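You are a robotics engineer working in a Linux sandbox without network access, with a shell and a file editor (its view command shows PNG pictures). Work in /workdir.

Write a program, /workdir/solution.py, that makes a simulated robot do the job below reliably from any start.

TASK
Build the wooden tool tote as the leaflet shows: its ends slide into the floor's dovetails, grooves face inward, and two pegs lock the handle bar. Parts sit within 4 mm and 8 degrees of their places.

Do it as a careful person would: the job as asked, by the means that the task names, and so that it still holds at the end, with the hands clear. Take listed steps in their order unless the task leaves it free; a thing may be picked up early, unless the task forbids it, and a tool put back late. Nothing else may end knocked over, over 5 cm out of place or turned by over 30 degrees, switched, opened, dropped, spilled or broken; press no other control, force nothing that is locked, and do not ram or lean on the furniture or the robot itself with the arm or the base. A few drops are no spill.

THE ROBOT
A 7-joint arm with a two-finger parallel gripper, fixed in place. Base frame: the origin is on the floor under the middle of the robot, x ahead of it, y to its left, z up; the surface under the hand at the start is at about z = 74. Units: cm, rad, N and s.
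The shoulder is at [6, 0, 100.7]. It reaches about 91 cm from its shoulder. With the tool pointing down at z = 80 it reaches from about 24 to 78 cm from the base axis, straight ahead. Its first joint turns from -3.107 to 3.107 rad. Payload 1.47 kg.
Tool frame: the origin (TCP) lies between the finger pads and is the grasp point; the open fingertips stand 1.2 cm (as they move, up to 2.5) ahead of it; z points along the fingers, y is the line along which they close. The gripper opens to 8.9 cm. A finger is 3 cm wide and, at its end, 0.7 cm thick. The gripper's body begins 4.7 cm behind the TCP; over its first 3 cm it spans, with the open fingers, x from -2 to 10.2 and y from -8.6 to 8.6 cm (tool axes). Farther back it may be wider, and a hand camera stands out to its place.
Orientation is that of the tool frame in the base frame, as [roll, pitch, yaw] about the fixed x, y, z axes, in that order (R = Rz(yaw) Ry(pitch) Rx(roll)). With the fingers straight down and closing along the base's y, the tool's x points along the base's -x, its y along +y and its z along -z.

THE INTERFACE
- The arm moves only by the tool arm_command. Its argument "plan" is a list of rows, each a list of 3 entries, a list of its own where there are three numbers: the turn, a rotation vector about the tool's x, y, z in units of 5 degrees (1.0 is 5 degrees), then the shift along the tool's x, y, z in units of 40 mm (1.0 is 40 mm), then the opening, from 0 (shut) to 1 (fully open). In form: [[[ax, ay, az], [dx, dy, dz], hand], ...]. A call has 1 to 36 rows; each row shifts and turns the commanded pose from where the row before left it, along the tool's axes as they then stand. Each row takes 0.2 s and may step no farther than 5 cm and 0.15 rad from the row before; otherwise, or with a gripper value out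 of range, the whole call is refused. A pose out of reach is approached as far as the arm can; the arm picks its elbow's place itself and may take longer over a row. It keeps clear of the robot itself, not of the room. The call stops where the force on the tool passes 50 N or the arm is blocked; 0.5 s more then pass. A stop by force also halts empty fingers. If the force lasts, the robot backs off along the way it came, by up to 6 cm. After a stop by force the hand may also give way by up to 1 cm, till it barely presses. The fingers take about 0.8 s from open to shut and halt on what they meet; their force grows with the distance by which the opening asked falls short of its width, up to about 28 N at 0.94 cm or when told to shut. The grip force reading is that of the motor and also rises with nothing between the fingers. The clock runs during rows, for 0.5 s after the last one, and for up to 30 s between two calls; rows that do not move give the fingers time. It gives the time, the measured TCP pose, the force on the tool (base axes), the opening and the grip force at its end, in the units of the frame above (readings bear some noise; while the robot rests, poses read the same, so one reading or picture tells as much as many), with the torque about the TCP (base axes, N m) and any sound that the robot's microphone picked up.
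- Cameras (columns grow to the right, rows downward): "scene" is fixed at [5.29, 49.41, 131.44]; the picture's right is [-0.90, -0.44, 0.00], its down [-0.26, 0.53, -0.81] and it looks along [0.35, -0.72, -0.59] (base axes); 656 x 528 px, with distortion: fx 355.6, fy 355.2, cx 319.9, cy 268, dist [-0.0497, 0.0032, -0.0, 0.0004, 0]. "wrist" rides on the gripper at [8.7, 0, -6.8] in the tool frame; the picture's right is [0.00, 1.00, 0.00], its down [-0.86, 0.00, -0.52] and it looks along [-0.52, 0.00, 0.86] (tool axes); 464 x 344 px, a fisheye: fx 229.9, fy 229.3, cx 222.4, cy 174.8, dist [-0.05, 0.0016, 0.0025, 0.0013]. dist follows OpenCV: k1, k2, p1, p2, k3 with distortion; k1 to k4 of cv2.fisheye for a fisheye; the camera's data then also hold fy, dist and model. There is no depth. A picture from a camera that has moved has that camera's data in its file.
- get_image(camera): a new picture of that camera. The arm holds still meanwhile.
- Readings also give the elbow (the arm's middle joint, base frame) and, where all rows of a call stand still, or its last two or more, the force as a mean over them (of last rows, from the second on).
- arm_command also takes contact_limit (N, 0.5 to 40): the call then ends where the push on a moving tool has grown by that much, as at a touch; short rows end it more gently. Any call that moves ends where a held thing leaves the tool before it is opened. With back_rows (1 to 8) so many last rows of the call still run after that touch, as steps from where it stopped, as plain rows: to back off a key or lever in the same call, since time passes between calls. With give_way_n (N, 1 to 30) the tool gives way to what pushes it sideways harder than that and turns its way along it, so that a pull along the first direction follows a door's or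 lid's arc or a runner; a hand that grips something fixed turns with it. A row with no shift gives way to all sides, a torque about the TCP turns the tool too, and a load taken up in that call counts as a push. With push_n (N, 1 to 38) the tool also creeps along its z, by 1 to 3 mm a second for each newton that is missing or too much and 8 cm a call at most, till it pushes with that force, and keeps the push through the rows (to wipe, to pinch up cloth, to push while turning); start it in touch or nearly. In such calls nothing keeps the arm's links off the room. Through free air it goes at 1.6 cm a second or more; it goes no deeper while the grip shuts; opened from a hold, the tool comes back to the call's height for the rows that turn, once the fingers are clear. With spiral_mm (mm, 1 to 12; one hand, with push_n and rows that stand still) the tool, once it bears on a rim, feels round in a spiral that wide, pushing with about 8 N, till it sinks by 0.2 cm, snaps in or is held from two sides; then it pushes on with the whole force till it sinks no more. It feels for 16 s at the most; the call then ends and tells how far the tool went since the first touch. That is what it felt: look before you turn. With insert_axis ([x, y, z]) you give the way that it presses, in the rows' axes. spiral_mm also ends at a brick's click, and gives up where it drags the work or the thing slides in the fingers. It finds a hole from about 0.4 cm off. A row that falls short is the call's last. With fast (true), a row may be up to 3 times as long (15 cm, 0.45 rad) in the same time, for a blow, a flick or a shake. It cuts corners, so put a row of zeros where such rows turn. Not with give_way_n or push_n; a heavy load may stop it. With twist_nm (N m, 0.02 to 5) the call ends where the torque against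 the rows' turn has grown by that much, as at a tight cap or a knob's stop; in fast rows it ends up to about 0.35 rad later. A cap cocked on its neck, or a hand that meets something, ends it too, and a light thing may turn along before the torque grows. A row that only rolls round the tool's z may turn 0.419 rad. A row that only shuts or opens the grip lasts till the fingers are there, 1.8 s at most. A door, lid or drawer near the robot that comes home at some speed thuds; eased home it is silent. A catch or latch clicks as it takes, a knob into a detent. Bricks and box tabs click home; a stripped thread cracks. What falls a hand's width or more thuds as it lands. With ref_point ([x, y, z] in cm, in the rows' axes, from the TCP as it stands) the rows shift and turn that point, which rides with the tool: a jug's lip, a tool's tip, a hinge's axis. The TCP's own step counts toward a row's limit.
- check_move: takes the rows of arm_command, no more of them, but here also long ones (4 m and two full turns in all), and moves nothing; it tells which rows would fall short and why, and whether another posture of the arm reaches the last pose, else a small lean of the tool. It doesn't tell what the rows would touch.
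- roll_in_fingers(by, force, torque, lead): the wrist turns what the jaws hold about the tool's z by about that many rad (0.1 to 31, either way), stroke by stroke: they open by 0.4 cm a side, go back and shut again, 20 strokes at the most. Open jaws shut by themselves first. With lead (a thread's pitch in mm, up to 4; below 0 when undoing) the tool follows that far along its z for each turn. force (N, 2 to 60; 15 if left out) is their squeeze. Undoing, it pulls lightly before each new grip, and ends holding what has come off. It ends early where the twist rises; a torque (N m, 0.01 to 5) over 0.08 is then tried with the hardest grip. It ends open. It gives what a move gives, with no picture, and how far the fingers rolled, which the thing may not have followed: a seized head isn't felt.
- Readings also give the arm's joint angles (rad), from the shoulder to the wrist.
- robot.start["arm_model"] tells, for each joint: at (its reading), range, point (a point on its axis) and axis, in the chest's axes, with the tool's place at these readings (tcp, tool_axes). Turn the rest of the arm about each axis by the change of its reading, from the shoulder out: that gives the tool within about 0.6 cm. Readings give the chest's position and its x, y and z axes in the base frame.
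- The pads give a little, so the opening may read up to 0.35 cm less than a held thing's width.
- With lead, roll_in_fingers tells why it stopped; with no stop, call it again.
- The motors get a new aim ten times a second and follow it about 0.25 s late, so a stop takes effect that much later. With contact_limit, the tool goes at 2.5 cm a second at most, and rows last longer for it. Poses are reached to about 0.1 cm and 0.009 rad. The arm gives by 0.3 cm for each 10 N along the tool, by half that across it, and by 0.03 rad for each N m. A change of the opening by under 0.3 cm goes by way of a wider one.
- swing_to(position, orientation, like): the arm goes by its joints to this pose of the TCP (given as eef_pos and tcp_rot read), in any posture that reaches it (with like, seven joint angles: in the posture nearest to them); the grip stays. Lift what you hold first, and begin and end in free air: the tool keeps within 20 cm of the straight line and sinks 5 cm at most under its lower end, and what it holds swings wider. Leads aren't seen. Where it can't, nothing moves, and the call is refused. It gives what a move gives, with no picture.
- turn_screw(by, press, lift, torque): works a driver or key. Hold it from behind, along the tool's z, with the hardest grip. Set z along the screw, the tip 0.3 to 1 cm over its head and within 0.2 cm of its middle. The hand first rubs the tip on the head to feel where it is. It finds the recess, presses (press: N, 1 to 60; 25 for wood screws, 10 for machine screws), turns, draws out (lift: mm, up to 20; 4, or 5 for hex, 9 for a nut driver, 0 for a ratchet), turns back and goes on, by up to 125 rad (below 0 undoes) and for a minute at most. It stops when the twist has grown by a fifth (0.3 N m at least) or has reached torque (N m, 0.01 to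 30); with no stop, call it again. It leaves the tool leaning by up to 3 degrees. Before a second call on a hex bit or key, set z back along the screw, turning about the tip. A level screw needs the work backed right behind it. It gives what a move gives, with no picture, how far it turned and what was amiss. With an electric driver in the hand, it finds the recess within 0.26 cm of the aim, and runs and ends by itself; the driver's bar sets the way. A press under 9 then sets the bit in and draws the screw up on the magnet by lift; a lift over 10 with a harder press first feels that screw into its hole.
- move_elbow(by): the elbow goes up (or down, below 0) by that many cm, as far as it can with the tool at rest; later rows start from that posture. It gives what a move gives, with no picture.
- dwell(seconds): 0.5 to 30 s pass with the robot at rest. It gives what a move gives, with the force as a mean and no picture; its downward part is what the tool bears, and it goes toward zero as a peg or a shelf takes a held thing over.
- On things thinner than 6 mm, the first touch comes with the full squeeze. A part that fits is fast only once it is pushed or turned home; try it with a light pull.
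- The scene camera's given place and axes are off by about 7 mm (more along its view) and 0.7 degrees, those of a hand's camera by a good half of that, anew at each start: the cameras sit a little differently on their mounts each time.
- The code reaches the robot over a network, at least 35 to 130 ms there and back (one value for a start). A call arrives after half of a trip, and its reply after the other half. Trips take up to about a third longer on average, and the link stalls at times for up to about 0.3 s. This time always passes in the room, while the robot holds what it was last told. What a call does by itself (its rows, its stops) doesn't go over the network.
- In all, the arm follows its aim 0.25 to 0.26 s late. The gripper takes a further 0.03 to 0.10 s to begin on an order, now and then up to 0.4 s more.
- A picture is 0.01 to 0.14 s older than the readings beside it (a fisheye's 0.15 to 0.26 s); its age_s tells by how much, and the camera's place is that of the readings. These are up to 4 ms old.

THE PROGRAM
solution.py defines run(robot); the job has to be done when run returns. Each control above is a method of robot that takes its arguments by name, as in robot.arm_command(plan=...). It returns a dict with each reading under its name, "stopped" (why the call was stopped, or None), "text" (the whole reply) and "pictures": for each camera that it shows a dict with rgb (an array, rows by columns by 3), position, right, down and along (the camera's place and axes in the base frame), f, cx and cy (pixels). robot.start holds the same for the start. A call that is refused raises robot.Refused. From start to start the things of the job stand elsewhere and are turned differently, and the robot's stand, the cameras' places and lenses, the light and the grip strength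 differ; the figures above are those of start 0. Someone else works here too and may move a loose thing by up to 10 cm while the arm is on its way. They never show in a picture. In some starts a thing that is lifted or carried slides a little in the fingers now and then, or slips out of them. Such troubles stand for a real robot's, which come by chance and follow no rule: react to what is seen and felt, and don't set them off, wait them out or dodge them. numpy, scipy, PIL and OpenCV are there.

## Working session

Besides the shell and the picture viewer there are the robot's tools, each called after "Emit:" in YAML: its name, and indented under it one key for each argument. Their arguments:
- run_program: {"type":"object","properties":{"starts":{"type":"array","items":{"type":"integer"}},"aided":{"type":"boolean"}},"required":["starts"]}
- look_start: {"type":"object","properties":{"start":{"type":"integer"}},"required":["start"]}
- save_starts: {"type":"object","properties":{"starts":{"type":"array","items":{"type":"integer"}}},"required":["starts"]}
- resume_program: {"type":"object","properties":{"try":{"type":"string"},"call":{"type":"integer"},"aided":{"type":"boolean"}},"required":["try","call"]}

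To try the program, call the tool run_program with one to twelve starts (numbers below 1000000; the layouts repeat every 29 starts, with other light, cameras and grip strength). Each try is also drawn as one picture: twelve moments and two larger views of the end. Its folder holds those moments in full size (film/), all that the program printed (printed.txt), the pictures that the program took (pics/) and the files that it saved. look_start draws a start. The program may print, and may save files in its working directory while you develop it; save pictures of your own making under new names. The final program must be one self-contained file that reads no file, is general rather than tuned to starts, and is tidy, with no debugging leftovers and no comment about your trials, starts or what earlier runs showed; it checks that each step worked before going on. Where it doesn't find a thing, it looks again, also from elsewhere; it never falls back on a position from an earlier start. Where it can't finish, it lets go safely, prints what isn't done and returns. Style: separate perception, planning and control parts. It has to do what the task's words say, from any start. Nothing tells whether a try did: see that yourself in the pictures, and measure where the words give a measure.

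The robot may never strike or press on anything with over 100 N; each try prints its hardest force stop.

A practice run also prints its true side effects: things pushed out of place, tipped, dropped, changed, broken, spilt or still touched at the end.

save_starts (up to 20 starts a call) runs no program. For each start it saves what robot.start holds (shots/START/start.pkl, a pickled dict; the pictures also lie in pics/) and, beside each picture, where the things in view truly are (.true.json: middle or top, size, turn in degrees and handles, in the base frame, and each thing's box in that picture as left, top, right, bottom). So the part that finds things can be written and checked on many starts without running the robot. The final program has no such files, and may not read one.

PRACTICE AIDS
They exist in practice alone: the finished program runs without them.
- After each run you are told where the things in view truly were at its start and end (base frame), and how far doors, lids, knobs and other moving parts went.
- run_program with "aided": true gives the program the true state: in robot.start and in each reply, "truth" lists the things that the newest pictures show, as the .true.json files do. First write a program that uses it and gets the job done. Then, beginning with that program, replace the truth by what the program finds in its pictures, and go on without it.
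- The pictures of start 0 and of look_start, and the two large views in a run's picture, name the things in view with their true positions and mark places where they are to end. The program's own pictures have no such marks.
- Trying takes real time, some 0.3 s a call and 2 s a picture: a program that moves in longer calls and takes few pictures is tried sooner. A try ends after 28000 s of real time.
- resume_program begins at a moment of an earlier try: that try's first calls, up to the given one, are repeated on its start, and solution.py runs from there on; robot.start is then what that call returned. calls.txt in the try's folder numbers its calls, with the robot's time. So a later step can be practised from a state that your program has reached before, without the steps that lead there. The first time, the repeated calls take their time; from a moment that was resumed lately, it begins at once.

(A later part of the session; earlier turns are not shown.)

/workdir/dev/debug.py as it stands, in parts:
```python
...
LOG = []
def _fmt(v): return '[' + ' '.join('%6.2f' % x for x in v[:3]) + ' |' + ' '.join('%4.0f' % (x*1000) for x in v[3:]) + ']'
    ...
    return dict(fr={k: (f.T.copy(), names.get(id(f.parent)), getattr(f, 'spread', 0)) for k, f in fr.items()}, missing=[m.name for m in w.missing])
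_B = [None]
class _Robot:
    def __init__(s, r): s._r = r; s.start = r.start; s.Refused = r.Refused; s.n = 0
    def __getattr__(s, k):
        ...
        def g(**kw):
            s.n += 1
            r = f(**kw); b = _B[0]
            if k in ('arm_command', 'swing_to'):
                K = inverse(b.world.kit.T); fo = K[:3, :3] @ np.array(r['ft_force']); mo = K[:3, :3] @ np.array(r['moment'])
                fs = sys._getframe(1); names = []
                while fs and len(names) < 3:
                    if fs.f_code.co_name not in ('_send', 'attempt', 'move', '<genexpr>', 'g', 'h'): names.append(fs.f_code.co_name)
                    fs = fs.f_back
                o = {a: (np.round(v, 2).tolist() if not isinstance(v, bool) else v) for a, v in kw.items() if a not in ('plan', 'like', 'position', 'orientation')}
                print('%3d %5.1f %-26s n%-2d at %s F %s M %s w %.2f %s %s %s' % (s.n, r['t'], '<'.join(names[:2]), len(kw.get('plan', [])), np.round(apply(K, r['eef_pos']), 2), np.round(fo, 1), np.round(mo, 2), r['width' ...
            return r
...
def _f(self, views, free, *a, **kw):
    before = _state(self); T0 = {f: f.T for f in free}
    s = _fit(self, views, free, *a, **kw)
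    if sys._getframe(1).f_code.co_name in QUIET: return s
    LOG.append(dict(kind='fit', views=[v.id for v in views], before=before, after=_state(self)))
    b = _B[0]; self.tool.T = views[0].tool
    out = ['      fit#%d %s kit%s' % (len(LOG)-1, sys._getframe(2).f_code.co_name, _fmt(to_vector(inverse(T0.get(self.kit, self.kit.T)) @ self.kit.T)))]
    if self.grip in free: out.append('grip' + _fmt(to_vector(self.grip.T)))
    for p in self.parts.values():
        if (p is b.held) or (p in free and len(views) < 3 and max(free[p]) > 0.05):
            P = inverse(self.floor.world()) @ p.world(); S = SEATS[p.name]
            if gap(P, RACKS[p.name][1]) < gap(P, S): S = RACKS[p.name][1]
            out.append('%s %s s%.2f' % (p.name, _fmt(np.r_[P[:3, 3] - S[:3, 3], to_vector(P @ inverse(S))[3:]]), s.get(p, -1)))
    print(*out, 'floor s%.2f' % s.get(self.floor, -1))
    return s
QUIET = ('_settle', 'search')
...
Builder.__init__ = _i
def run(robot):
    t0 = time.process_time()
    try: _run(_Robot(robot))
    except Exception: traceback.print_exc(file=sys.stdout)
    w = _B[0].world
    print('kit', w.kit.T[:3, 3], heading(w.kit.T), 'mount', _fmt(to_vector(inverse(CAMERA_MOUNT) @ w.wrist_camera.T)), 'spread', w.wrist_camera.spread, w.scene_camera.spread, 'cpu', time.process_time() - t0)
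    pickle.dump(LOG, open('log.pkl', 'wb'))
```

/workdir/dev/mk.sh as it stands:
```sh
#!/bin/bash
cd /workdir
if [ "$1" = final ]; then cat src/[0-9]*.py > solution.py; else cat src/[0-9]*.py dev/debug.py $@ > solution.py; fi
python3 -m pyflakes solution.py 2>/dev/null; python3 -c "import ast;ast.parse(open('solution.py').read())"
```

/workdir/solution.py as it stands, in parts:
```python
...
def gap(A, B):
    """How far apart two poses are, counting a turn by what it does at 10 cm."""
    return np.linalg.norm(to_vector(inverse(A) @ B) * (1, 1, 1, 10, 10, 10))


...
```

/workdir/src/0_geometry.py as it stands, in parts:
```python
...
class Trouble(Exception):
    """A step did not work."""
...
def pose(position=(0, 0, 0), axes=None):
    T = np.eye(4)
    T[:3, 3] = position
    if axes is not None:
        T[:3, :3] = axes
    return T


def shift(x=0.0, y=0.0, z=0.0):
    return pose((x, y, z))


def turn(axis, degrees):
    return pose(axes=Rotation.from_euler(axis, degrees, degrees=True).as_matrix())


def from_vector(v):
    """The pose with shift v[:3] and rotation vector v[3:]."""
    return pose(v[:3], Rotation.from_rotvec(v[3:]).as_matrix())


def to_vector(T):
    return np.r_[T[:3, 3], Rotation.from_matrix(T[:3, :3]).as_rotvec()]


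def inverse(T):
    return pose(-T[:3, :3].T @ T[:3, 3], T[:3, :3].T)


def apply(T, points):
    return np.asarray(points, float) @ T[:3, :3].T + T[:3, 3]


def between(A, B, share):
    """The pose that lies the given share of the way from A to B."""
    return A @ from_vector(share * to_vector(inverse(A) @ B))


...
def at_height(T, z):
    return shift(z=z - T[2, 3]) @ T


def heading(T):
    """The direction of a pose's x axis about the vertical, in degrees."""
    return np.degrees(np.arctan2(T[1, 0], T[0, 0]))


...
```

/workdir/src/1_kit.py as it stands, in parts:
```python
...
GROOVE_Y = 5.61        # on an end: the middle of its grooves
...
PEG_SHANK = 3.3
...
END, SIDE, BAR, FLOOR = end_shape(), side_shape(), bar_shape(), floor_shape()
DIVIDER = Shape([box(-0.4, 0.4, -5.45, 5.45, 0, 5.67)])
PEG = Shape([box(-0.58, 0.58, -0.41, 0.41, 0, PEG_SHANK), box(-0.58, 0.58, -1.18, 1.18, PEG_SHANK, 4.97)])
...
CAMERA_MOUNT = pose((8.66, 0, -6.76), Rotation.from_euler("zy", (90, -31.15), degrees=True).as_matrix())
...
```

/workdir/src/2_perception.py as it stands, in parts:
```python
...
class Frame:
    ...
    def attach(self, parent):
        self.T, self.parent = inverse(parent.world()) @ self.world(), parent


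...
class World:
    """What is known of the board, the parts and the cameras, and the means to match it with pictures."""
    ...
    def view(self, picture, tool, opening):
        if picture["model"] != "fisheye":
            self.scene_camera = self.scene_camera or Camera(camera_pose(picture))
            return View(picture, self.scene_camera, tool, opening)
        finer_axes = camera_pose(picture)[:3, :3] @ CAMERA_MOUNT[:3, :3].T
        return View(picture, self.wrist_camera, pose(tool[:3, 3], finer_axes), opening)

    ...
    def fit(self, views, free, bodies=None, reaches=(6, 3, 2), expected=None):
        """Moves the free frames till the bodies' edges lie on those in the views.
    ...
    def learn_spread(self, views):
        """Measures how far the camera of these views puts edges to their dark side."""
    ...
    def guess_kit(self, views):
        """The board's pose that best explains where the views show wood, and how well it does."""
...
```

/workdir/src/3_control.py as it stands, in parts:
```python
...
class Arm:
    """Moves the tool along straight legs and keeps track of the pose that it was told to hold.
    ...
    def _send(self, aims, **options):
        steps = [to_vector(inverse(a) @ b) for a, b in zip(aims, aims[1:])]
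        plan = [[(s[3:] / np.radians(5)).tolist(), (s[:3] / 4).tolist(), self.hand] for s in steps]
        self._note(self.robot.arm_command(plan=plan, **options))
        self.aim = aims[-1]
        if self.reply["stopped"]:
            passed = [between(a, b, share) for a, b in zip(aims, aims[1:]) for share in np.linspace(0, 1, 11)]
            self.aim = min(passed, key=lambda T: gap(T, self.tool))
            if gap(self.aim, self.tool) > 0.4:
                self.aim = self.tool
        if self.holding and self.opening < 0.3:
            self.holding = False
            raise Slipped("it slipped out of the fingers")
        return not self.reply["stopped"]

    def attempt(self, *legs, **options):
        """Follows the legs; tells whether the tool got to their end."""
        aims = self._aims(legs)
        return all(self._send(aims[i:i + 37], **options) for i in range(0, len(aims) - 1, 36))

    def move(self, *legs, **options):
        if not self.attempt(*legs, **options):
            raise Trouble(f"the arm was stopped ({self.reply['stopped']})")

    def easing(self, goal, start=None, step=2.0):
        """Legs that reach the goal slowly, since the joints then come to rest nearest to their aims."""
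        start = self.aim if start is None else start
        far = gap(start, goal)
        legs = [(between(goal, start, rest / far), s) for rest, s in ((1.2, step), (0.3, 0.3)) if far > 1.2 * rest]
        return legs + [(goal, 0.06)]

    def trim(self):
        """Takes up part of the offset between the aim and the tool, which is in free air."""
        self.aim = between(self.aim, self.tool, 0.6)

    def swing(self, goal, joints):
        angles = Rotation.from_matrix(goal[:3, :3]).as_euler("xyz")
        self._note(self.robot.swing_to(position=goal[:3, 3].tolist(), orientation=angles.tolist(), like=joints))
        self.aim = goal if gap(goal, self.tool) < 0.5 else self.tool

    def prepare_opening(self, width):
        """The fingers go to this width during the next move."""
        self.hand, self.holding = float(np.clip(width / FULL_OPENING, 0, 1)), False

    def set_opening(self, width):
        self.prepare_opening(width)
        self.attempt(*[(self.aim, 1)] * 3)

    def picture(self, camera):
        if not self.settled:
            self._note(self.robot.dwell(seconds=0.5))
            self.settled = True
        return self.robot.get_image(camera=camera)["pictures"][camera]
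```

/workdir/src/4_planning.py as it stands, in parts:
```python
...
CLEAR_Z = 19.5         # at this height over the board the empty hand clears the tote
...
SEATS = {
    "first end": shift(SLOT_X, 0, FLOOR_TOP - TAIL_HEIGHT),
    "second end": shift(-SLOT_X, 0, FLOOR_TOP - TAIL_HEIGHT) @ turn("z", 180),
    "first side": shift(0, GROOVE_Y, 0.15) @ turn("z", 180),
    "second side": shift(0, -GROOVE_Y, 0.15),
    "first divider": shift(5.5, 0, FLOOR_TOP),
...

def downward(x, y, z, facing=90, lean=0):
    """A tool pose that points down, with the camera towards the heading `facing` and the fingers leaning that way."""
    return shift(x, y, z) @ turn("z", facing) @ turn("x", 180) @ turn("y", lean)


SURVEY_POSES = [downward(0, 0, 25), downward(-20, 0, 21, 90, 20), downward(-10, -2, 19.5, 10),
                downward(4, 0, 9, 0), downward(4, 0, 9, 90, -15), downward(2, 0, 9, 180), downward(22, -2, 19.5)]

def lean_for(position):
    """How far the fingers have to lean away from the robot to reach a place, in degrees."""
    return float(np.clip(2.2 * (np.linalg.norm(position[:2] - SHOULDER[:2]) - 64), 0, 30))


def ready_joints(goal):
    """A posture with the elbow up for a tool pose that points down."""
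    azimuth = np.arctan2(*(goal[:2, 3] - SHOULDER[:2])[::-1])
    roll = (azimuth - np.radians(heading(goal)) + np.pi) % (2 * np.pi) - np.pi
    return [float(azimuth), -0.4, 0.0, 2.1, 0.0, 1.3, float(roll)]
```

```bash
cd /workdir && python3 - <<'E'
s=open('src/3_control.py').read()
s=s.replace('''        self.aim = aims[-1]
        if self.reply["stopped"]:''','''        self.aim = aims[-1]
        self.settled = not self.reply["stopped"] and gap(aims[-2], aims[-1]) < 0.1
        if "push_n" in options:
            self.aim = self.tool
        elif self.reply["stopped"]:''')
s=s.replace('''    def trim(self):
        """Takes up part of the offset between the aim and the tool, which is in free air."""
        self.aim = between(self.aim, self.tool, 0.6)
''','''    def trim(self):
        """Takes up part of the offset between the aim and the tool, which is in free air."""
        self.aim = between(self.aim, self.tool, 0.5)

    def feel_round(self, way, force, width):
        """Bears on a rim along a direction in the base frame and circles till the held part sinks."""
        self.attempt((self.aim, 1), push_n=force, spiral_mm=10 * width, insert_axis=(way @ self.aim[:3, :3]).tolist())
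''')
s=s.replace("self.attempt(*[(self.aim, 1)] * 3)","self.attempt((self.aim, 1))")
open('src/3_control.py','w').write(s)

s=open('src/4_planning.py').read()
i=s.index("def lean_for"); j=s.index("def ready_joints")
s=s[:i]+'''def seat_for(part, world):
    """Where the part belongs in the floor's frame, given how the parts that take it really stand."""
    seat = SEATS[part.name]
    takers = [world.parts[name] for name in TAKERS.get(part.shape, ())]
    if not takers:
        return seat
    joints = []
    for taker in takers:
        there = SEATS[taker.name]
        joint = apply(seat, (0, 0, JOINT_HEIGHT[part.shape]))
        across = np.argmax(np.abs(there[:2, 3]))
        joint[across] = there[across, 3] if len(takers) == 2 else joint[across]
        joints.append((joint, apply(taker.T @ inverse(there), joint)))
    planned, real = np.array(joints).transpose(1, 0, 2)
    span, offsets = planned[-1] - planned[0], real - planned
    yaw = np.cross(span, offsets[-1] - offsets[0])[2] / max(span @ span, 1)
    return shift(*offsets.mean(0)) @ pose(seat[:3, 3], turn("z", np.degrees(yaw))[:3, :3] @ seat[:3, :3])


'''+s[j:]
s=s.replace('''def downward(''','''# The parts that take each kind of part, and the height on it at which they first meet.
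TAKERS = {SIDE: ("first end", "second end"), DIVIDER: ("first side", "second side"),
          BAR: ("first end", "second end"), PEG: ("handle bar",)}
JOINT_HEIGHT = {SIDE: 7.2, DIVIDER: 5.6, BAR: 0.0, PEG: PEG_SHANK}


def downward(''').replace("}\n\n\n# The parts","}\n\n# The parts")
s=s.replace("0.15) @ turn","0.3) @ turn").replace("-GROOVE_Y, 0.15)","-GROOVE_Y, 0.3)")
open('src/4_planning.py','w').write(s)
E
cat > src/5_job.py <<'E'


# ======================================================================================
# The job
# ======================================================================================

# How far a frame may be off, as three shifts and three turns in its own axes.
NUDGED = (0.3, 0.3, 0.03, 0.0005, 0.0005, 0.006)
STANDING = (0.3, 0.3, 0.004, 0.001, 0.001, 0.02)
SEATED = (0.15, 0.15, 0.15, 0.01, 0.01, 0.01)
IN_STOPS = (0.04, 0.04, 0.004, 0.0005, 0.0005, 0.002)
IN_PLAY = (0.06, 0.06, 0.02, 0.003, 0.003, 0.002)
HELD_FAST = (0.04, 0.03, 0.04, 0.002, 0.002, 0.002)
SLID = (0.6, 0.03, 0.6, 0.002, 0.06, 0.002)


class Builder:
    def __init__(self, robot):
        self.robot = robot
        self.arm = Arm(robot)
        self.world = World()
        self.held = None
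        self.built = []

    # ---- looking

    def look(self, *cameras):
        return [self.world.view(self.arm.picture(camera), self.arm.tool, self.arm.opening) for camera in cameras]

    def match(self, views, free, reaches=(8, 4, 2, 2)):
        """Matches the board, the tote and the given frames with new pictures."""
        world = self.world
        loose = {world.kit: NUDGED, world.floor: IN_STOPS, **{part: IN_PLAY for part in self.built}, **free}
        if not all(view.fisheye for view in views):
            loose[world.scene_camera] = (0.05, 0.05, 0.05, 0.001, 0.001, 0.001)
        support = world.fit(views, loose, reaches=reaches, expected={world.floor: pose()})
        world.tool.T = self.arm.tool
        return support

    def check_hold(self):
        """Sees how the held part sits in the fingers and how the tote stands."""
        grip = self.world.grip
        views, before = self.look("wrist", "scene"), grip.T
        self.match(views, {grip: SLID}, (12, 6, 3, 2))
        if gap(before, grip.T) < 0.3:
            grip.T = before
            self.match(views, {grip: HELD_FAST}, (3, 2))

    def survey(self):
        """Finds the board and learns how the cameras sit."""
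        world, arm = self.world, self.arm
        scene = world.view(self.robot.start["pictures"]["scene"], arm.tool, arm.opening)
        score, world.kit.T = world.guess_kit([scene])
        world.fit([scene], {world.kit: (2, 2, 1, 0.001, 0.001, 0.04)}, reaches=(10, 6, 3))
        first = self.on_board(SURVEY_POSES[0])
        arm.move((at_height(arm.aim, max(arm.aim[2, 3], first[2, 3] + 8)), 3))
        arm.swing(at_height(first, arm.aim[2, 3]), ready_joints(first))
        free = {world.kit: (2, 2, 1, 0.002, 0.002, 0.04), world.wrist_camera: (0.5, 0.5, 0.5, 0.01, 0.01, 0.01)}
        expected = {world.kit: shift(*world.kit.T[:3, 3]) @ turn("z", heading(world.kit.T)),
                    world.wrist_camera: CAMERA_MOUNT, world.floor: pose()}
        views = []
        for spot in SURVEY_POSES:
            arm.move((self.on_board(spot), 3.5), *[(self.on_board(spot), 1)] * 2)
            views += self.look("wrist")
            world.fit(views, free, reaches=(14, 8, 4) if len(views) == 1 else (8, 4), expected=expected)
            arm.prepare_opening(3)
        free.update({part: STANDING for part in world.parts.values()})
        free[world.floor] = IN_STOPS
        for _ in range(2):
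            world.fit(views, free, reaches=(3, 2), expected=expected)
            world.learn_spread(views)
        views = self.look("scene")
        for reaches in ((10, 6, 3, 2), (2,)):
            world.fit(views, {world.scene_camera: (1, 1, 1, 0.015, 0.015, 0.015)}, reaches=reaches)
            world.learn_spread(views)

    # ---- moving

    def on_board(self, T):
        return self.world.kit.T @ T

    def board_pose(self, T):
        return inverse(self.world.kit.T) @ T

    def hover(self, goal):
        """Takes the empty hand over everything to a pose given on the board."""
        start = self.board_pose(self.arm.aim)
        way = [at_height(start, max(start[2, 3], CLEAR_Z)), at_height(goal, max(goal[2, 3], CLEAR_Z))]
        if abs(heading(turn("z", -90) @ way[0]) - heading(turn("z", -90) @ way[1])) > 120:
            way.insert(1, downward(*(way[0][:3, 3] + way[1][:3, 3]) / 2))
        self.arm.move(*[(self.on_board(T), 3.5) for T in way + [goal] * 3])

    def tool_for(self, T):
        """The tool's pose that puts the held part at a pose given in the floor's frame."""
        return self.world.floor.world() @ T @ inverse(self.world.grip.T @ self.held.T)

    def place_of(self, part):
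        self.world.tool.T = self.arm.tool
        return inverse(self.world.floor.world()) @ part.world()

    def pick(self, part, grip, width, free=STANDING):
        """Grips the part with the tool at `grip` in its frame."""
        world, arm = self.world, self.arm
        arm.prepare_opening(width + 1.3)
        above = shift(z=part.shape.high[2] + 4.0 - grip[2, 3])
        self.hover(above @ self.board_pose(part.world() @ grip))
        support = self.match(self.look("wrist"), {part: free})
        if support.get(part, 0) < 0.5:
            raise Trouble("it is not where it was")
        goal = part.world() @ grip
        arm.move((above @ goal, 1), (shift(z=0.4) @ goal, 0.5), (goal, 0.1), contact_limit=5)
        arm.set_opening(0)
        if abs(arm.opening - width) > 0.45:
            raise Trouble(f"the fingers closed to {arm.opening:.1f} cm instead of {width:.1f}")
        arm.holding, self.held = True, part
        off = to_vector(inverse(arm.tool) @ part.world() @ grip) * (1, 0, 1, 0, 1, 0)
        world.grip.T, part.T, part.parent = from_vector(off), inverse(grip), world.grip

    def let_go(self, part):
        """Opens the fingers a little and lifts them off the part."""
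        arm = self.arm
        self.world.tool.T = arm.tool
        part.attach(self.world.floor)
        self.held = None
        arm.prepare_opening(arm.opening + 1.2)
        clear = at_height(arm.aim, apply(part.world(), part.shape.corners)[:, 2].max() + 4.0)
        arm.move((arm.aim, 1), (clear, 1.2), (clear, 1), (clear, 1))

    def carry(self, *places):
        legs = [(self.tool_for(T), 2.5) for T in places[:-1]]
        self.arm.move(*legs, *self.arm.easing(self.tool_for(places[-1]), legs[-1][0] if legs else None))

    def lift(self, height):
        T = at_height(self.place_of(self.held), height)
        self.arm.move((shift(z=0.4) @ self.arm.aim, 0.2), (self.tool_for(T), 0.5), contact_limit=8)
        return T

    def feel_to(self, T, step, force):
        return self.arm.attempt((self.tool_for(T), step), contact_limit=force)

    def check_seat(self, part):
        self.match(self.look("wrist", "scene"), {part: SEATED})
        self.built.append(part)
        return to_vector(inverse(SEATS[part.name]) @ part.T)

    def enter(self, rim, way):
        """Takes the held part past the pose where it meets its joint, along a direction in the floor's frame."""
        arm, way = self.arm, np.array(way, float)
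        arm.trim()
        legs = [(self.tool_for(shift(*(depth * way)) @ rim), step) for depth, step in ((-0.3, 0.1), (0.5, 0.06))]
        if arm.attempt(*legs, contact_limit=3):
            return
        arm.feel_round(self.world.floor.world()[:3, :3] @ way, 3, 0.3)
        print(arm.reply["text"][:500])

    # ---- the steps

    def fit_end(self, part):
        seat = SEATS[part.name]
        self.pick(part, inverse(self.place_of(part)) @ downward(*apply(self.place_of(part), (0, 0, 11.5))), 1.2)
        side = -1
        T = self.lift(4.2)
        entry = shift(0, side * 10.7, 0.12) @ seat
        self.carry(shift(x=seat[0, 3] - T[0, 3]) @ T, at_height(entry, 4.2), shift(z=0.5) @ entry)
        self.check_hold()
        self.arm.move(*self.arm.easing(self.tool_for(entry)), contact_limit=4)
        self.enter(shift(0, side * 9.8, 0.12) @ seat, (0, -side, 0))
        self.arm.attempt((self.tool_for(shift(0, side * 0.9, 0.08) @ seat), 0.4),
                         (self.tool_for(shift(0, side * 0.4, 0.05) @ seat), 0.08), contact_limit=6)
        self.match(self.look("wrist"), {self.world.grip: (0.1, 0.03, 0.05, 0.002, 0.005, 0.002)})
        self.arm.trim()
        self.feel_to(shift(z=0.04) @ seat, 0.05, 6)
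        self.let_go(part)
        self.check_seat(part)

    def lower_in(self, part, rim):
        self.check_hold()
        seat = seat_for(part, self.world)
        self.enter(shift(z=rim) @ seat, (0, 0, -1))
        if self.place_of(part)[2, 3] > seat[2, 3] + 0.3:
            self.feel_to(shift(z=0.1) @ seat, 0.4, 6)
        self.let_go(part)
        self.check_seat(part)

    def fit_side(self, part):
        seat = seat_for(part, self.world)
        self.pick(part, inverse(self.place_of(part)) @ downward(*(self.place_of(part)[:3, 3] + (-2, 0, 6.6)), 0), 1.0)
        T = self.lift(3.0)
        lane = np.sign(seat[1, 3]) * 7.0
        self.carry(at_height(T, 9.5), shift(0, lane - T[1, 3]) @ at_height(T, 9.5),
                   shift(0, lane - seat[1, 3]) @ at_height(seat, 9.5), at_height(seat, 8.3))
        self.check_hold()
        seat = seat_for(part, self.world)
        self.arm.trim()
        self.arm.move((self.tool_for(at_height(seat, 7.9)), 0.1), (self.tool_for(at_height(seat, 7.1)), 0.15),
                      *self.arm.easing(self.tool_for(shift(z=5.1) @ seat), self.tool_for(at_height(seat, 7.1)), 0.3), contact_limit=4)
        self.lower_in(part, 4.45)

    def fit_divider(self, part):
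        seat = seat_for(part, self.world)
        self.pick(part, downward(0, -3, 6.0, 90, 27), 0.8)
        T = self.lift(2.6)
        self.carry(at_height(T, 7.2), shift(-17, 0, 17), at_height(seat, 17), shift(z=6.5) @ seat)
        self.lower_in(part, 5.7)

    def fit_bar(self, part):
        seat = shift(z=0.15) @ seat_for(part, self.world)
        self.pick(part, downward(3, 0, 2.0, 180), 2.0)
        T = self.lift(4.5)
        self.carry(at_height(T, 12.85), shift(28.5, T[1, 3]) @ seat, shift(28.2) @ seat)
        self.check_hold()
        self.enter(shift(27.2) @ seat, (-1, 0, 0))
        self.feel_to(shift(12) @ seat, 0.5, 6)
        self.check_hold()
        self.feel_to(shift(11.5, 0, -0.12) @ seat, 0.1, 5)
        self.let_go(part)
        self.pick(part, downward(-4, 0, 1.6, 180), 2.0, (0.3, 0.3, 0.1, 0.01, 0.02, 0.02))
        self.carry(shift(4.9) @ seat)
        self.check_hold()
        self.enter(shift(4.2) @ seat, (-1, 0, 0))
        self.arm.attempt((self.tool_for(shift(0.9) @ seat), 0.4), (self.tool_for(shift(0.4) @ seat), 0.08), contact_limit=6)
        self.check_hold()
        self.feel_to(shift(z=-0.1) @ seat, 0.05, 6)
        self.let_go(part)
        self.check_seat(part)

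    def fit_peg(self, part):
        seat = seat_for(part, self.world)
        self.pick(part, downward(0, 0, 4.97 + 2.42 - 1.4, 90), 1.17)
        T = self.lift(3.0)
        self.carry(at_height(T, 6), shift(17, 2, 16.3), at_height(seat, 16.3), shift(z=4) @ seat)
        self.check_hold()
        seat = seat_for(part, self.world)
        self.enter(shift(z=3.2) @ seat, (0, 0, -1))
        self.feel_to(shift(z=1.65) @ seat, 0.15, 3)
        self.let_go(part)
        self.check_seat(part)

    def build(self):
        self.survey()
        steps = {END: self.fit_end, SIDE: self.fit_side, DIVIDER: self.fit_divider, BAR: self.fit_bar, PEG: self.fit_peg}
        for name in SEATS:
            part = self.world.parts[name]
            steps[part.shape](part)
        self.hover(downward(0, 0, 27))


def run(robot):
    Builder(robot).build()
E
python3 - <<'E'
s=open('/workdir/dev/debug.py').read()
s=s.replace("""print('%3d %5.1f %-26s n%-2d at %s F %s M %s w %.2f %s %s %s' % (s.n, r['t'], '<'.join(names[:2]), len(kw.get('plan', [])), np.round(apply(K, r['eef_pos']), 2), np.round(fo, 1), np.round(mo, 2), r['width'], o or '', (r['stopped'] or '')[:110], r.get('sound', r.get('sounds', '')) or ''))""",
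"""A = b.arm.aim
                for row in kw.get('plan', []): A = A @ from_vector(np.r_[np.array(row[1]) * 4, np.array(row[0]) * np.radians(5)])
                Tm = pose(r['eef_pos'], Rotation.from_euler('xyz', r['tcp_rot']).as_matrix())
                e = np.r_[K[:3, :3] @ (Tm[:3, 3] - A[:3, 3]), K[:3, :3] @ to_vector(Tm @ inverse(A))[3:]]
                st = (r['stopped'] or '').replace('the force on the tool changed by as much as was asked', 'TOUCH').split(';')[0]
                extra = {a: r[a] for a in r if a not in KNOWN}
                print('%3d %5.1f %-22s n%-2d at %s e%s F %s M %s w %.2f %s %s %s' % (s.n, r['t'], '<'.join(names[:2]), len(kw.get('plan', [])), np.round(apply(K, r['eef_pos']), 2), _fmt(e), np.round(fo, 1), np.round(mo, 2), r['width'], ' '.join('%s=%s' % (a[:2], v) for a, v in o.items()), st, extra or ''), np.round(r['joint angles'], 1) if names[0] in ('carry', 'hover') else '')""")
s=s.replace("_B = [None]","_B = [None]\nKNOWN = ('t', 'eef_pos', 'tcp_rot', 'ft_force', 'moment', 'width', 'finger_force', 'joint angles', 'stopped', 'text', 'pictures', 'elbow', 'chest position', 'chest axes', \"joints allow a turn about the tool's z of\")")
s=s.replace("if p in free and len(views) < 3 and max(free[p]) > 0.05","XX").replace("max(free[p]) > 0.05","max(free[p]) > 0.07")
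s=s.replace("if sys._getframe(1).f_code.co_name in QUIET","if sys._getframe(1).f_code.co_name in QUIET")
s=s.replace("pickle.dump(LOG","print('END')\n    pickle.dump(LOG")
s=s.replace("def run(robot):\n    t0","def run(robot):\n    import builtins; out = open('out.txt', 'w'); real = sys.stdout; sys.stdout = out\n    t0").replace("print('END')","sys.stdout = real; out.close(); print(''.join(l[:160] + '\\n' for l in open('out.txt').read().split('\\n')[-3:]))")
open('/workdir/dev/debug.py','w').write(s)
E
dev/mk.sh
```

```text
(no output)
```

Emit:
run_program:
  starts: [1,2,4]

```text
start 1: the program ran to its end; ended at 177 s after 76 calls; force stops 0; side effects: tote side is still touched; picture: runs/012_start1/film.png
truly, at the start (base frame, cm): tote end middle [23.0, 44.2, 82.4], turned -45.0 degrees; tote side middle [52.3, 7.1, 78.8], turned -45.0 degrees; oak peg middle [64.0, 21.6, 78.1], turned -45.0 degrees; tote end middle [18.2, 49.0, 82.4], turned 135.0 degrees; tote side middle [56.7, 11.5, 78.8], turned 135.0 degrees; oak peg middle [68.2, 17.3, 78.1], turned -45.0 degrees; tote divider middle [13.4, 53.7, 78.0], turned -45.0 degrees; tote divider middle [32.2, 56.9, 78.0], turned -45.0 degrees; tote divider middle [26.9, 62.2, 78.0], turned -45.0 degrees; oak handle bar middle [50.4, 43.3, 77.4], turned -45.0 degrees; tote floor middle [42.1, 35.0, 76.1], turned -45.0 degrees
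truly, at the end (base frame, cm): tote end middle [50.4, 27.0, 83.4], turned -45.0 degrees; tote side middle [38.2, 31.2, 86.0], turned -45.0 degrees; oak peg middle [64.0, 21.6, 78.1], turned -45.0 degrees; tote end middle [34.1, 43.2, 83.4], turned 135.0 degrees; tote side middle [46.1, 39.1, 79.1], turned 135.0 degrees; oak peg middle [68.2, 17.3, 78.1], turned -45.0 degrees; tote divider middle [13.4, 53.7, 78.0], turned -45.0 degrees; tote divider middle [32.2, 56.9, 78.0], turned -45.0 degrees; tote divider middle [26.9, 62.2, 78.0], turned -45.0 degrees; oak handle bar middle [50.4, 43.3, 77.4], turned -45.0 degrees; tote floor middle [42.2, 35.0, 76.1], turned -45.0 degrees; tote board middle [42.1, 35.0, 75.8], turned -45.0 degrees; tote leaflet middle [63.5, 52.2, 87.3], turned -47.0 degrees
<run_path>.Trouble: the arm was stopped (stopped in row 13: the force on the tool changed by as much as was asked; the commanded pose now lies on the row's line
kit [42.15  35.023 75.134] -45.089673016936295 mount [ -0.21   0.01   0.12 | -10   -2   -2] spread 0.9158894520326786 0.08613220879049446 cpu 12.761574108000001

start 2: the program ran to its end; ended at 284 s after 127 calls; force stops 0; side effects: none; picture: runs/012_start2/film.png
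truly, at the start (base frame, cm): tote end middle [19.4, 47.7, 82.4], turned -45.0 degrees; tote side middle [48.8, 10.6, 78.8], turned -45.0 degrees; oak peg middle [60.5, 25.1, 78.1], turned -45.0 degrees; tote end middle [14.6, 52.5, 82.4], turned 135.0 degrees; tote side middle [53.2, 15.0, 78.8], turned 135.0 degrees; oak peg middle [64.7, 20.9, 78.1], turned -45.0 degrees; tote divider middle [9.9, 57.3, 78.0], turned -45.0 degrees; tote divider middle [28.6, 60.5, 78.0], turned -45.0 degrees; tote divider middle [23.3, 65.8, 78.0], turned -45.0 degrees; oak handle bar middle [46.9, 46.9, 77.4], turned -45.0 degrees; tote floor middle [38.5, 38.5, 76.1], turned -45.0 degrees; tote board middle [38.5, 38.5, 75.8], turned -45.0 degrees; tote leaflet middle [53.9, 65.9, 87.3], turned -55.0 degrees
truly, at the end (base frame, cm): tote end middle [46.6, 30.4, 83.4], turned -45.0 degrees; tote side middle [34.5, 34.6, 79.1], turned -45.0 degrees; oak peg middle [60.5, 25.1, 78.1], turned -45.0 degrees; tote end middle [30.4, 46.8, 83.4], turned 135.0 degrees; tote side middle [42.4, 42.6, 79.1], turned 135.0 degrees; tote divider middle [34.5, 42.5, 79.8], turned -44.0 degrees; tote divider middle [42.3, 34.7, 79.8], turned -45.0 degrees; tote divider middle [38.4, 38.6, 79.8], turned -45.0 degrees; oak handle bar middle [46.8, 46.8, 77.4], turned -45.0 degrees; tote floor middle [38.6, 38.6, 76.1], turned -45.0 degrees; tote board middle [38.5, 38.5, 75.8], turned -45.0 degrees; tote leaflet middle [53.9, 65.9, 87.3], turned -55.0 degrees
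<run_path>.Slipped: it slipped out of the fingers
kit [38.537 38.622 75.281] -45.07824830853484 mount [  0.23  -0.48  -0.18 |  -3   -7    6] spread 0.6867543142171415 -0.029463082961004975 cpu 19.646592708

start 4: the program ran to its end; ended at 127 s after 56 calls; force stops 0; side effects: none; picture: runs/012_start4/film.png
truly, at the start (base frame, cm): tote end middle [15.9, 58.3, 82.4], turned -45.0 degrees; tote side middle [45.3, 21.2, 78.8], turned -45.0 degrees; oak peg middle [56.9, 35.7, 78.1], turned -45.0 degrees; tote end middle [11.1, 63.1, 82.4], turned 135.0 degrees; tote side middle [49.6, 25.6, 78.8], turned 135.0 degrees; oak peg middle [61.2, 31.5, 78.1], turned -45.0 degrees; tote divider middle [6.4, 67.9, 78.0], turned -45.0 degrees; tote divider middle [25.1, 71.1, 78.0], turned -45.0 degrees; tote divider middle [19.8, 76.4, 78.0], turned -45.0 degrees; oak handle bar middle [43.3, 57.5, 77.4], turned -45.0 degrees; tote floor middle [35.0, 49.1, 76.1], turned -45.0 degrees; tote board middle [35.0, 49.1, 75.8], turned -45.0 degrees
truly, at the end (base frame, cm): tote end middle [43.2, 41.1, 83.4], turned -45.0 degrees; tote side middle [45.3, 21.2, 78.8], turned -45.0 degrees; oak peg middle [56.9, 35.7, 78.1], turned -45.0 degrees; tote end middle [27.0, 57.4, 83.4], turned 135.0 degrees; tote side middle [55.8, 31.9, 78.8], turned 135.0 degrees; oak peg middle [61.2, 31.5, 78.1], turned -45.0 degrees; tote divider middle [6.4, 67.9, 78.0], turned -45.0 degrees; tote divider middle [25.1, 71.1, 78.0], turned -45.0 degrees; tote divider middle [19.8, 76.4, 78.0], turned -45.0 degrees; oak handle bar middle [43.4, 57.5, 77.4], turned -45.0 degrees; tote floor middle [35.1, 49.2, 76.1], turned -45.0 degrees; tote board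 middle [35.0, 49.1, 75.8], turned -45.0 degrees; tote leaflet middle [57.7, 65.9, 87.3], turned -42.0 degrees
<run_path>.Slipped: it slipped out of the fingers
kit [35.023 49.151 75.183] -45.06447914096554 mount [  0.52  -0.09   0.47 |  -5   -6   -1] spread 0.36251846669747584 -0.20242170077083738 cpu 9.949876346
```

```bash
cd /workdir; ls runs; for d in $(ls -d runs/* | tail -3); do echo $d; ls $d; grep -v "^ *[0-9]* *[0-9.]* .* n[0-9]" $d/out.txt | grep -v "fit#" | cut -c1-400; done
```

```text
002_start1
004_start0
005_start0
006_start0
007_start0
008_start0
009_start0
010_start0
011_start0
012_start1
012_start2
012_start4
runs/012_start1
calls.txt
film
film.png
log.pkl
out.txt
pics
printed.txt
solution.py
t: 66.2
eef_pos: [46.44, 23.55, 87.37]
tcp_rot: [3.107, -0.028, 0.779]
ft_force: [-0.6, 0.1, 0.6]
mean force: [-1.5, -0.2, -1.81]
moment: [-0.03, -0.01, -0.03]
width: 1.21
finger_force: 28.1
joint angles: [0.258, 0.098, 0.283, 2.225, -0.077, 0.789, -0.187]
elbow: [13.13, 3.44, 129.65]
joints allow a turn about the tool's z of: [3.142, -2.793]
the tool went since the first touch: [3.14, 3.64, -0.21]
chest position: [-0.01, -0.01, 100.7]
chest axes: [[1.0, 0.0, 0.0], [0.0, 1.0, 0.0], [0.0, 0.0, 1.
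t: 111.3
eef_pos: [30.89, 40.15, 87.84]
tcp_rot: [3.131, 0.007, 0.791]
ft_force: [-0.3, 0.4, -1.5]
mean force: [-0.26, -0.18, -1.55]
moment: [0.03, 0.05, 0.01]
width: 1.21
finger_force: 28.2
joint angles: [0.513, 0.143, 0.518, 2.157, -0.103, 0.873, 0.304]
elbow: [12.37, 6.7, 128.96]
joints allow a turn about the tool's z of: [2.793, -4.014]
the tool went since the first touch: [3.23, 3.33, -0.07]
chest position: [-0.01, -0.01, 100.7]
chest axes: [[1.0, 0.0, 0.0], [0.0, 1.0, 0.0], [0.0, 0.0, 1.0]
Traceback (most recent call last):
  File "solution.py", line 1033, in run
    try: _run(_Robot(robot))
         ~~~~^^^^^^^^^^^^^^^
  File "solution.py", line 965, in run
    Builder(robot).build()
    ~~~~~~~~~~~~~~~~~~~~^^
  File "solution.py", line 960, in build
    steps[part.shape](part)
    ~~~~~~~~~~~~~~~~~^^^^^^
  File "solution.py", line 911, in fit_side
    self.arm.move((self.tool_for(at_height(seat, 7.9)), 0.1), (self.tool_for(at_height(seat, 7.1)), 0.15),
    ~~~~~~~~~~~~~^^^^^^^^^^^^^^^^^^^^^^^^^^^^^^^^^^^^^^^^^^^^^^^^^^^^^^^^^^^^^^^^^^^^^^^^^^^^^^^^^^^^^^^^^
  File "solution.py", line 620, in move
    raise Trouble(f"the arm was stopped ({self.reply['stopped']})")
<run_path>.Trouble: the arm was stopped (stopped in row 13: the force on the tool changed by as much as was asked; the commanded pose now lies on the row's line, as far along as the tool got)
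kit [42.15  35.023 75.134] -45.089673016936295 mount [ -0.21   0.01   0.12 | -10   -2   -2] spread 0.9158894520326786 0.08613220879049446 cpu 12.761574108000001
runs/012_start2
calls.txt
film
film.png
log.pkl
out.txt
pics
printed.txt
solution.py
t: 68.2
eef_pos: [43.06, 26.59, 87.7]
tcp_rot: [-3.133, -0.054, 0.8]
ft_force: [1.0, 0.3, 0.8]
mean force: [-0.95, -0.95, -1.27]
moment: [-0.15, 0.0, -0.07]
width: 1.22
finger_force: 28.2
joint angles: [0.356, 0.044, 0.26, 2.283, 0.012, 0.764, -0.194]
elbow: [11.34, 3.48, 129.89]
joints allow a turn about the tool's z of: [3.142, -2.793]
the tool went since the first touch: [3.41, 3.29, -0.2]
chest position: [0.0, -0.01, 100.7]
chest axes: [[1.0, 0.0, 0.0], [0.0, 1.0, 0.0], [0.0, 0.0, 1.0]]
Traceback (most recent call last):
  File "solution.py", line 1033, in run
    try: _run(_Robot(robot))
         ~~~~^^^^^^^^^^^^^^^
  File "solution.py", line 965, in run
    Builder(robot).build()
    ~~~~~~~~~~~~~~~~~~~~^^
  File "solution.py", line 960, in build
    steps[part.shape](part)
    ~~~~~~~~~~~~~~~~~^^^^^^
  File "solution.py", line 926, in fit_bar
    self.carry(at_height(T, 12.85), shift(28.5, T[1, 3]) @ seat, shift(28.2) @ seat)
    ~~~~~~~~~~^^^^^^^^^^^^^^^^^^^^^^^^^^^^^^^^^^^^^^^^^^^^^^^^^^^^^^^^^^^^^^^^^^^^^^
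  File "solution.py", line 847, in carry
    self.arm.move(*legs, *self.arm.easing(self.tool_for(places[-1]), legs[-1][0] if legs else None))
    ~~~~~~~~~~~~~^^^^^^^^^^^^^^^^^^^^^^^^^^^^^^^^^^^^^^^^^^^^^^^^^^^^^^^^^^^^^^^^^^^^^^^^^^^^^^^^^^^
  File "solution.py", line 619, in move
    if not self.attempt(*legs, **options):
           ~~~~~~~~~~~~^^^^^^^^^^^^^^^^^^
  File "solution.py", line 616, in attempt
    return all(self._send(aims[i:i + 37], **options) for i in range(0, len(aims) - 1, 36))
  File "solution.py", line 616, in <genexpr>
    return all(self._send(aims[i:i + 37], **options) for i in range(0, len(aims) - 1, 36))
               ~~~~~~~~~~^^^^^^^^^^^^^^^^^^^^^^^^^^^
  File "solution.py", line 610, in _send
    raise Slipped("it slipped out of the fingers")
<run_path>.Slipped: it slipped out of the fingers
kit [38.537 38.622 75.281] -45.07824830853484 mount [  0.23  -0.48  -0.18 |  -3   -7    6] spread 0.6867543142171415 -0.029463082961004975 cpu 19.646592708
runs/012_start4
calls.txt
film
film.png
log.pkl
out.txt
pics
printed.txt
solution.py
t: 102.9
eef_pos: [23.28, 53.84, 87.62]
tcp_rot: [3.129, -0.047, 0.782]
ft_force: [-0.6, 1.0, -0.8]
mean force: [-0.67, -0.21, -1.46]
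moment: [0.06, 0.07, 0.03]
width: 1.18
finger_force: 27.7
joint angles: [1.012, 0.398, 0.291, 1.815, -0.183, 0.916, 0.609]
elbow: [13.23, 14.33, 125.47]
joints allow a turn about the tool's z of: [2.618, -4.189]
the tool went since the first touch: [3.42, 3.58, -0.16]
chest position: [0.0, 0.01, 100.71]
chest axes: [[1.0, 0.0, 0.0], [0.0, 1.0, 0.0], [0.0, 0.0, 1.0
Traceback (most recent call last):
  File "solution.py", line 1033, in run
    try: _run(_Robot(robot))
         ~~~~^^^^^^^^^^^^^^^
  File "solution.py", line 965, in run
    Builder(robot).build()
    ~~~~~~~~~~~~~~~~~~~~^^
  File "solution.py", line 960, in build
    steps[part.shape](part)
    ~~~~~~~~~~~~~~~~~^^^^^^
  File "solution.py", line 906, in fit_side
    self.carry(at_height(T, 9.5), shift(0, lane - T[1, 3]) @ at_height(T, 9.5),
    ~~~~~~~~~~^^^^^^^^^^^^^^^^^^^^^^^^^^^^^^^^^^^^^^^^^^^^^^^^^^^^^^^^^^^^^^^^^
  File "solution.py", line 847, in carry
    self.arm.move(*legs, *self.arm.easing(self.tool_for(places[-1]), legs[-1][0] if legs else None))
    ~~~~~~~~~~~~~^^^^^^^^^^^^^^^^^^^^^^^^^^^^^^^^^^^^^^^^^^^^^^^^^^^^^^^^^^^^^^^^^^^^^^^^^^^^^^^^^^^
  File "solution.py", line 619, in move
    if not self.attempt(*legs, **options):
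           ~~~~~~~~~~~~^^^^^^^^^^^^^^^^^^
  File "solution.py", line 616, in attempt
    return all(self._send(aims[i:i + 37], **options) for i in range(0, len(aims) - 1, 36))
  File "solution.py", line 616, in <genexpr>
    return all(self._send(aims[i:i + 37], **options) for i in range(0, len(aims) - 1, 36))
               ~~~~~~~~~~^^^^^^^^^^^^^^^^^^^^^^^^^^^
  File "solution.py", line 610, in _send
    raise Slipped("it slipped out of the fingers")
<run_path>.Slipped: it slipped out of the fingers
kit [35.023 49.151 75.183] -45.06447914096554 mount [  0.52  -0.09   0.47 |  -5   -6   -1] spread 0.36251846669747584 -0.20242170077083738 cpu 9.949876346
```

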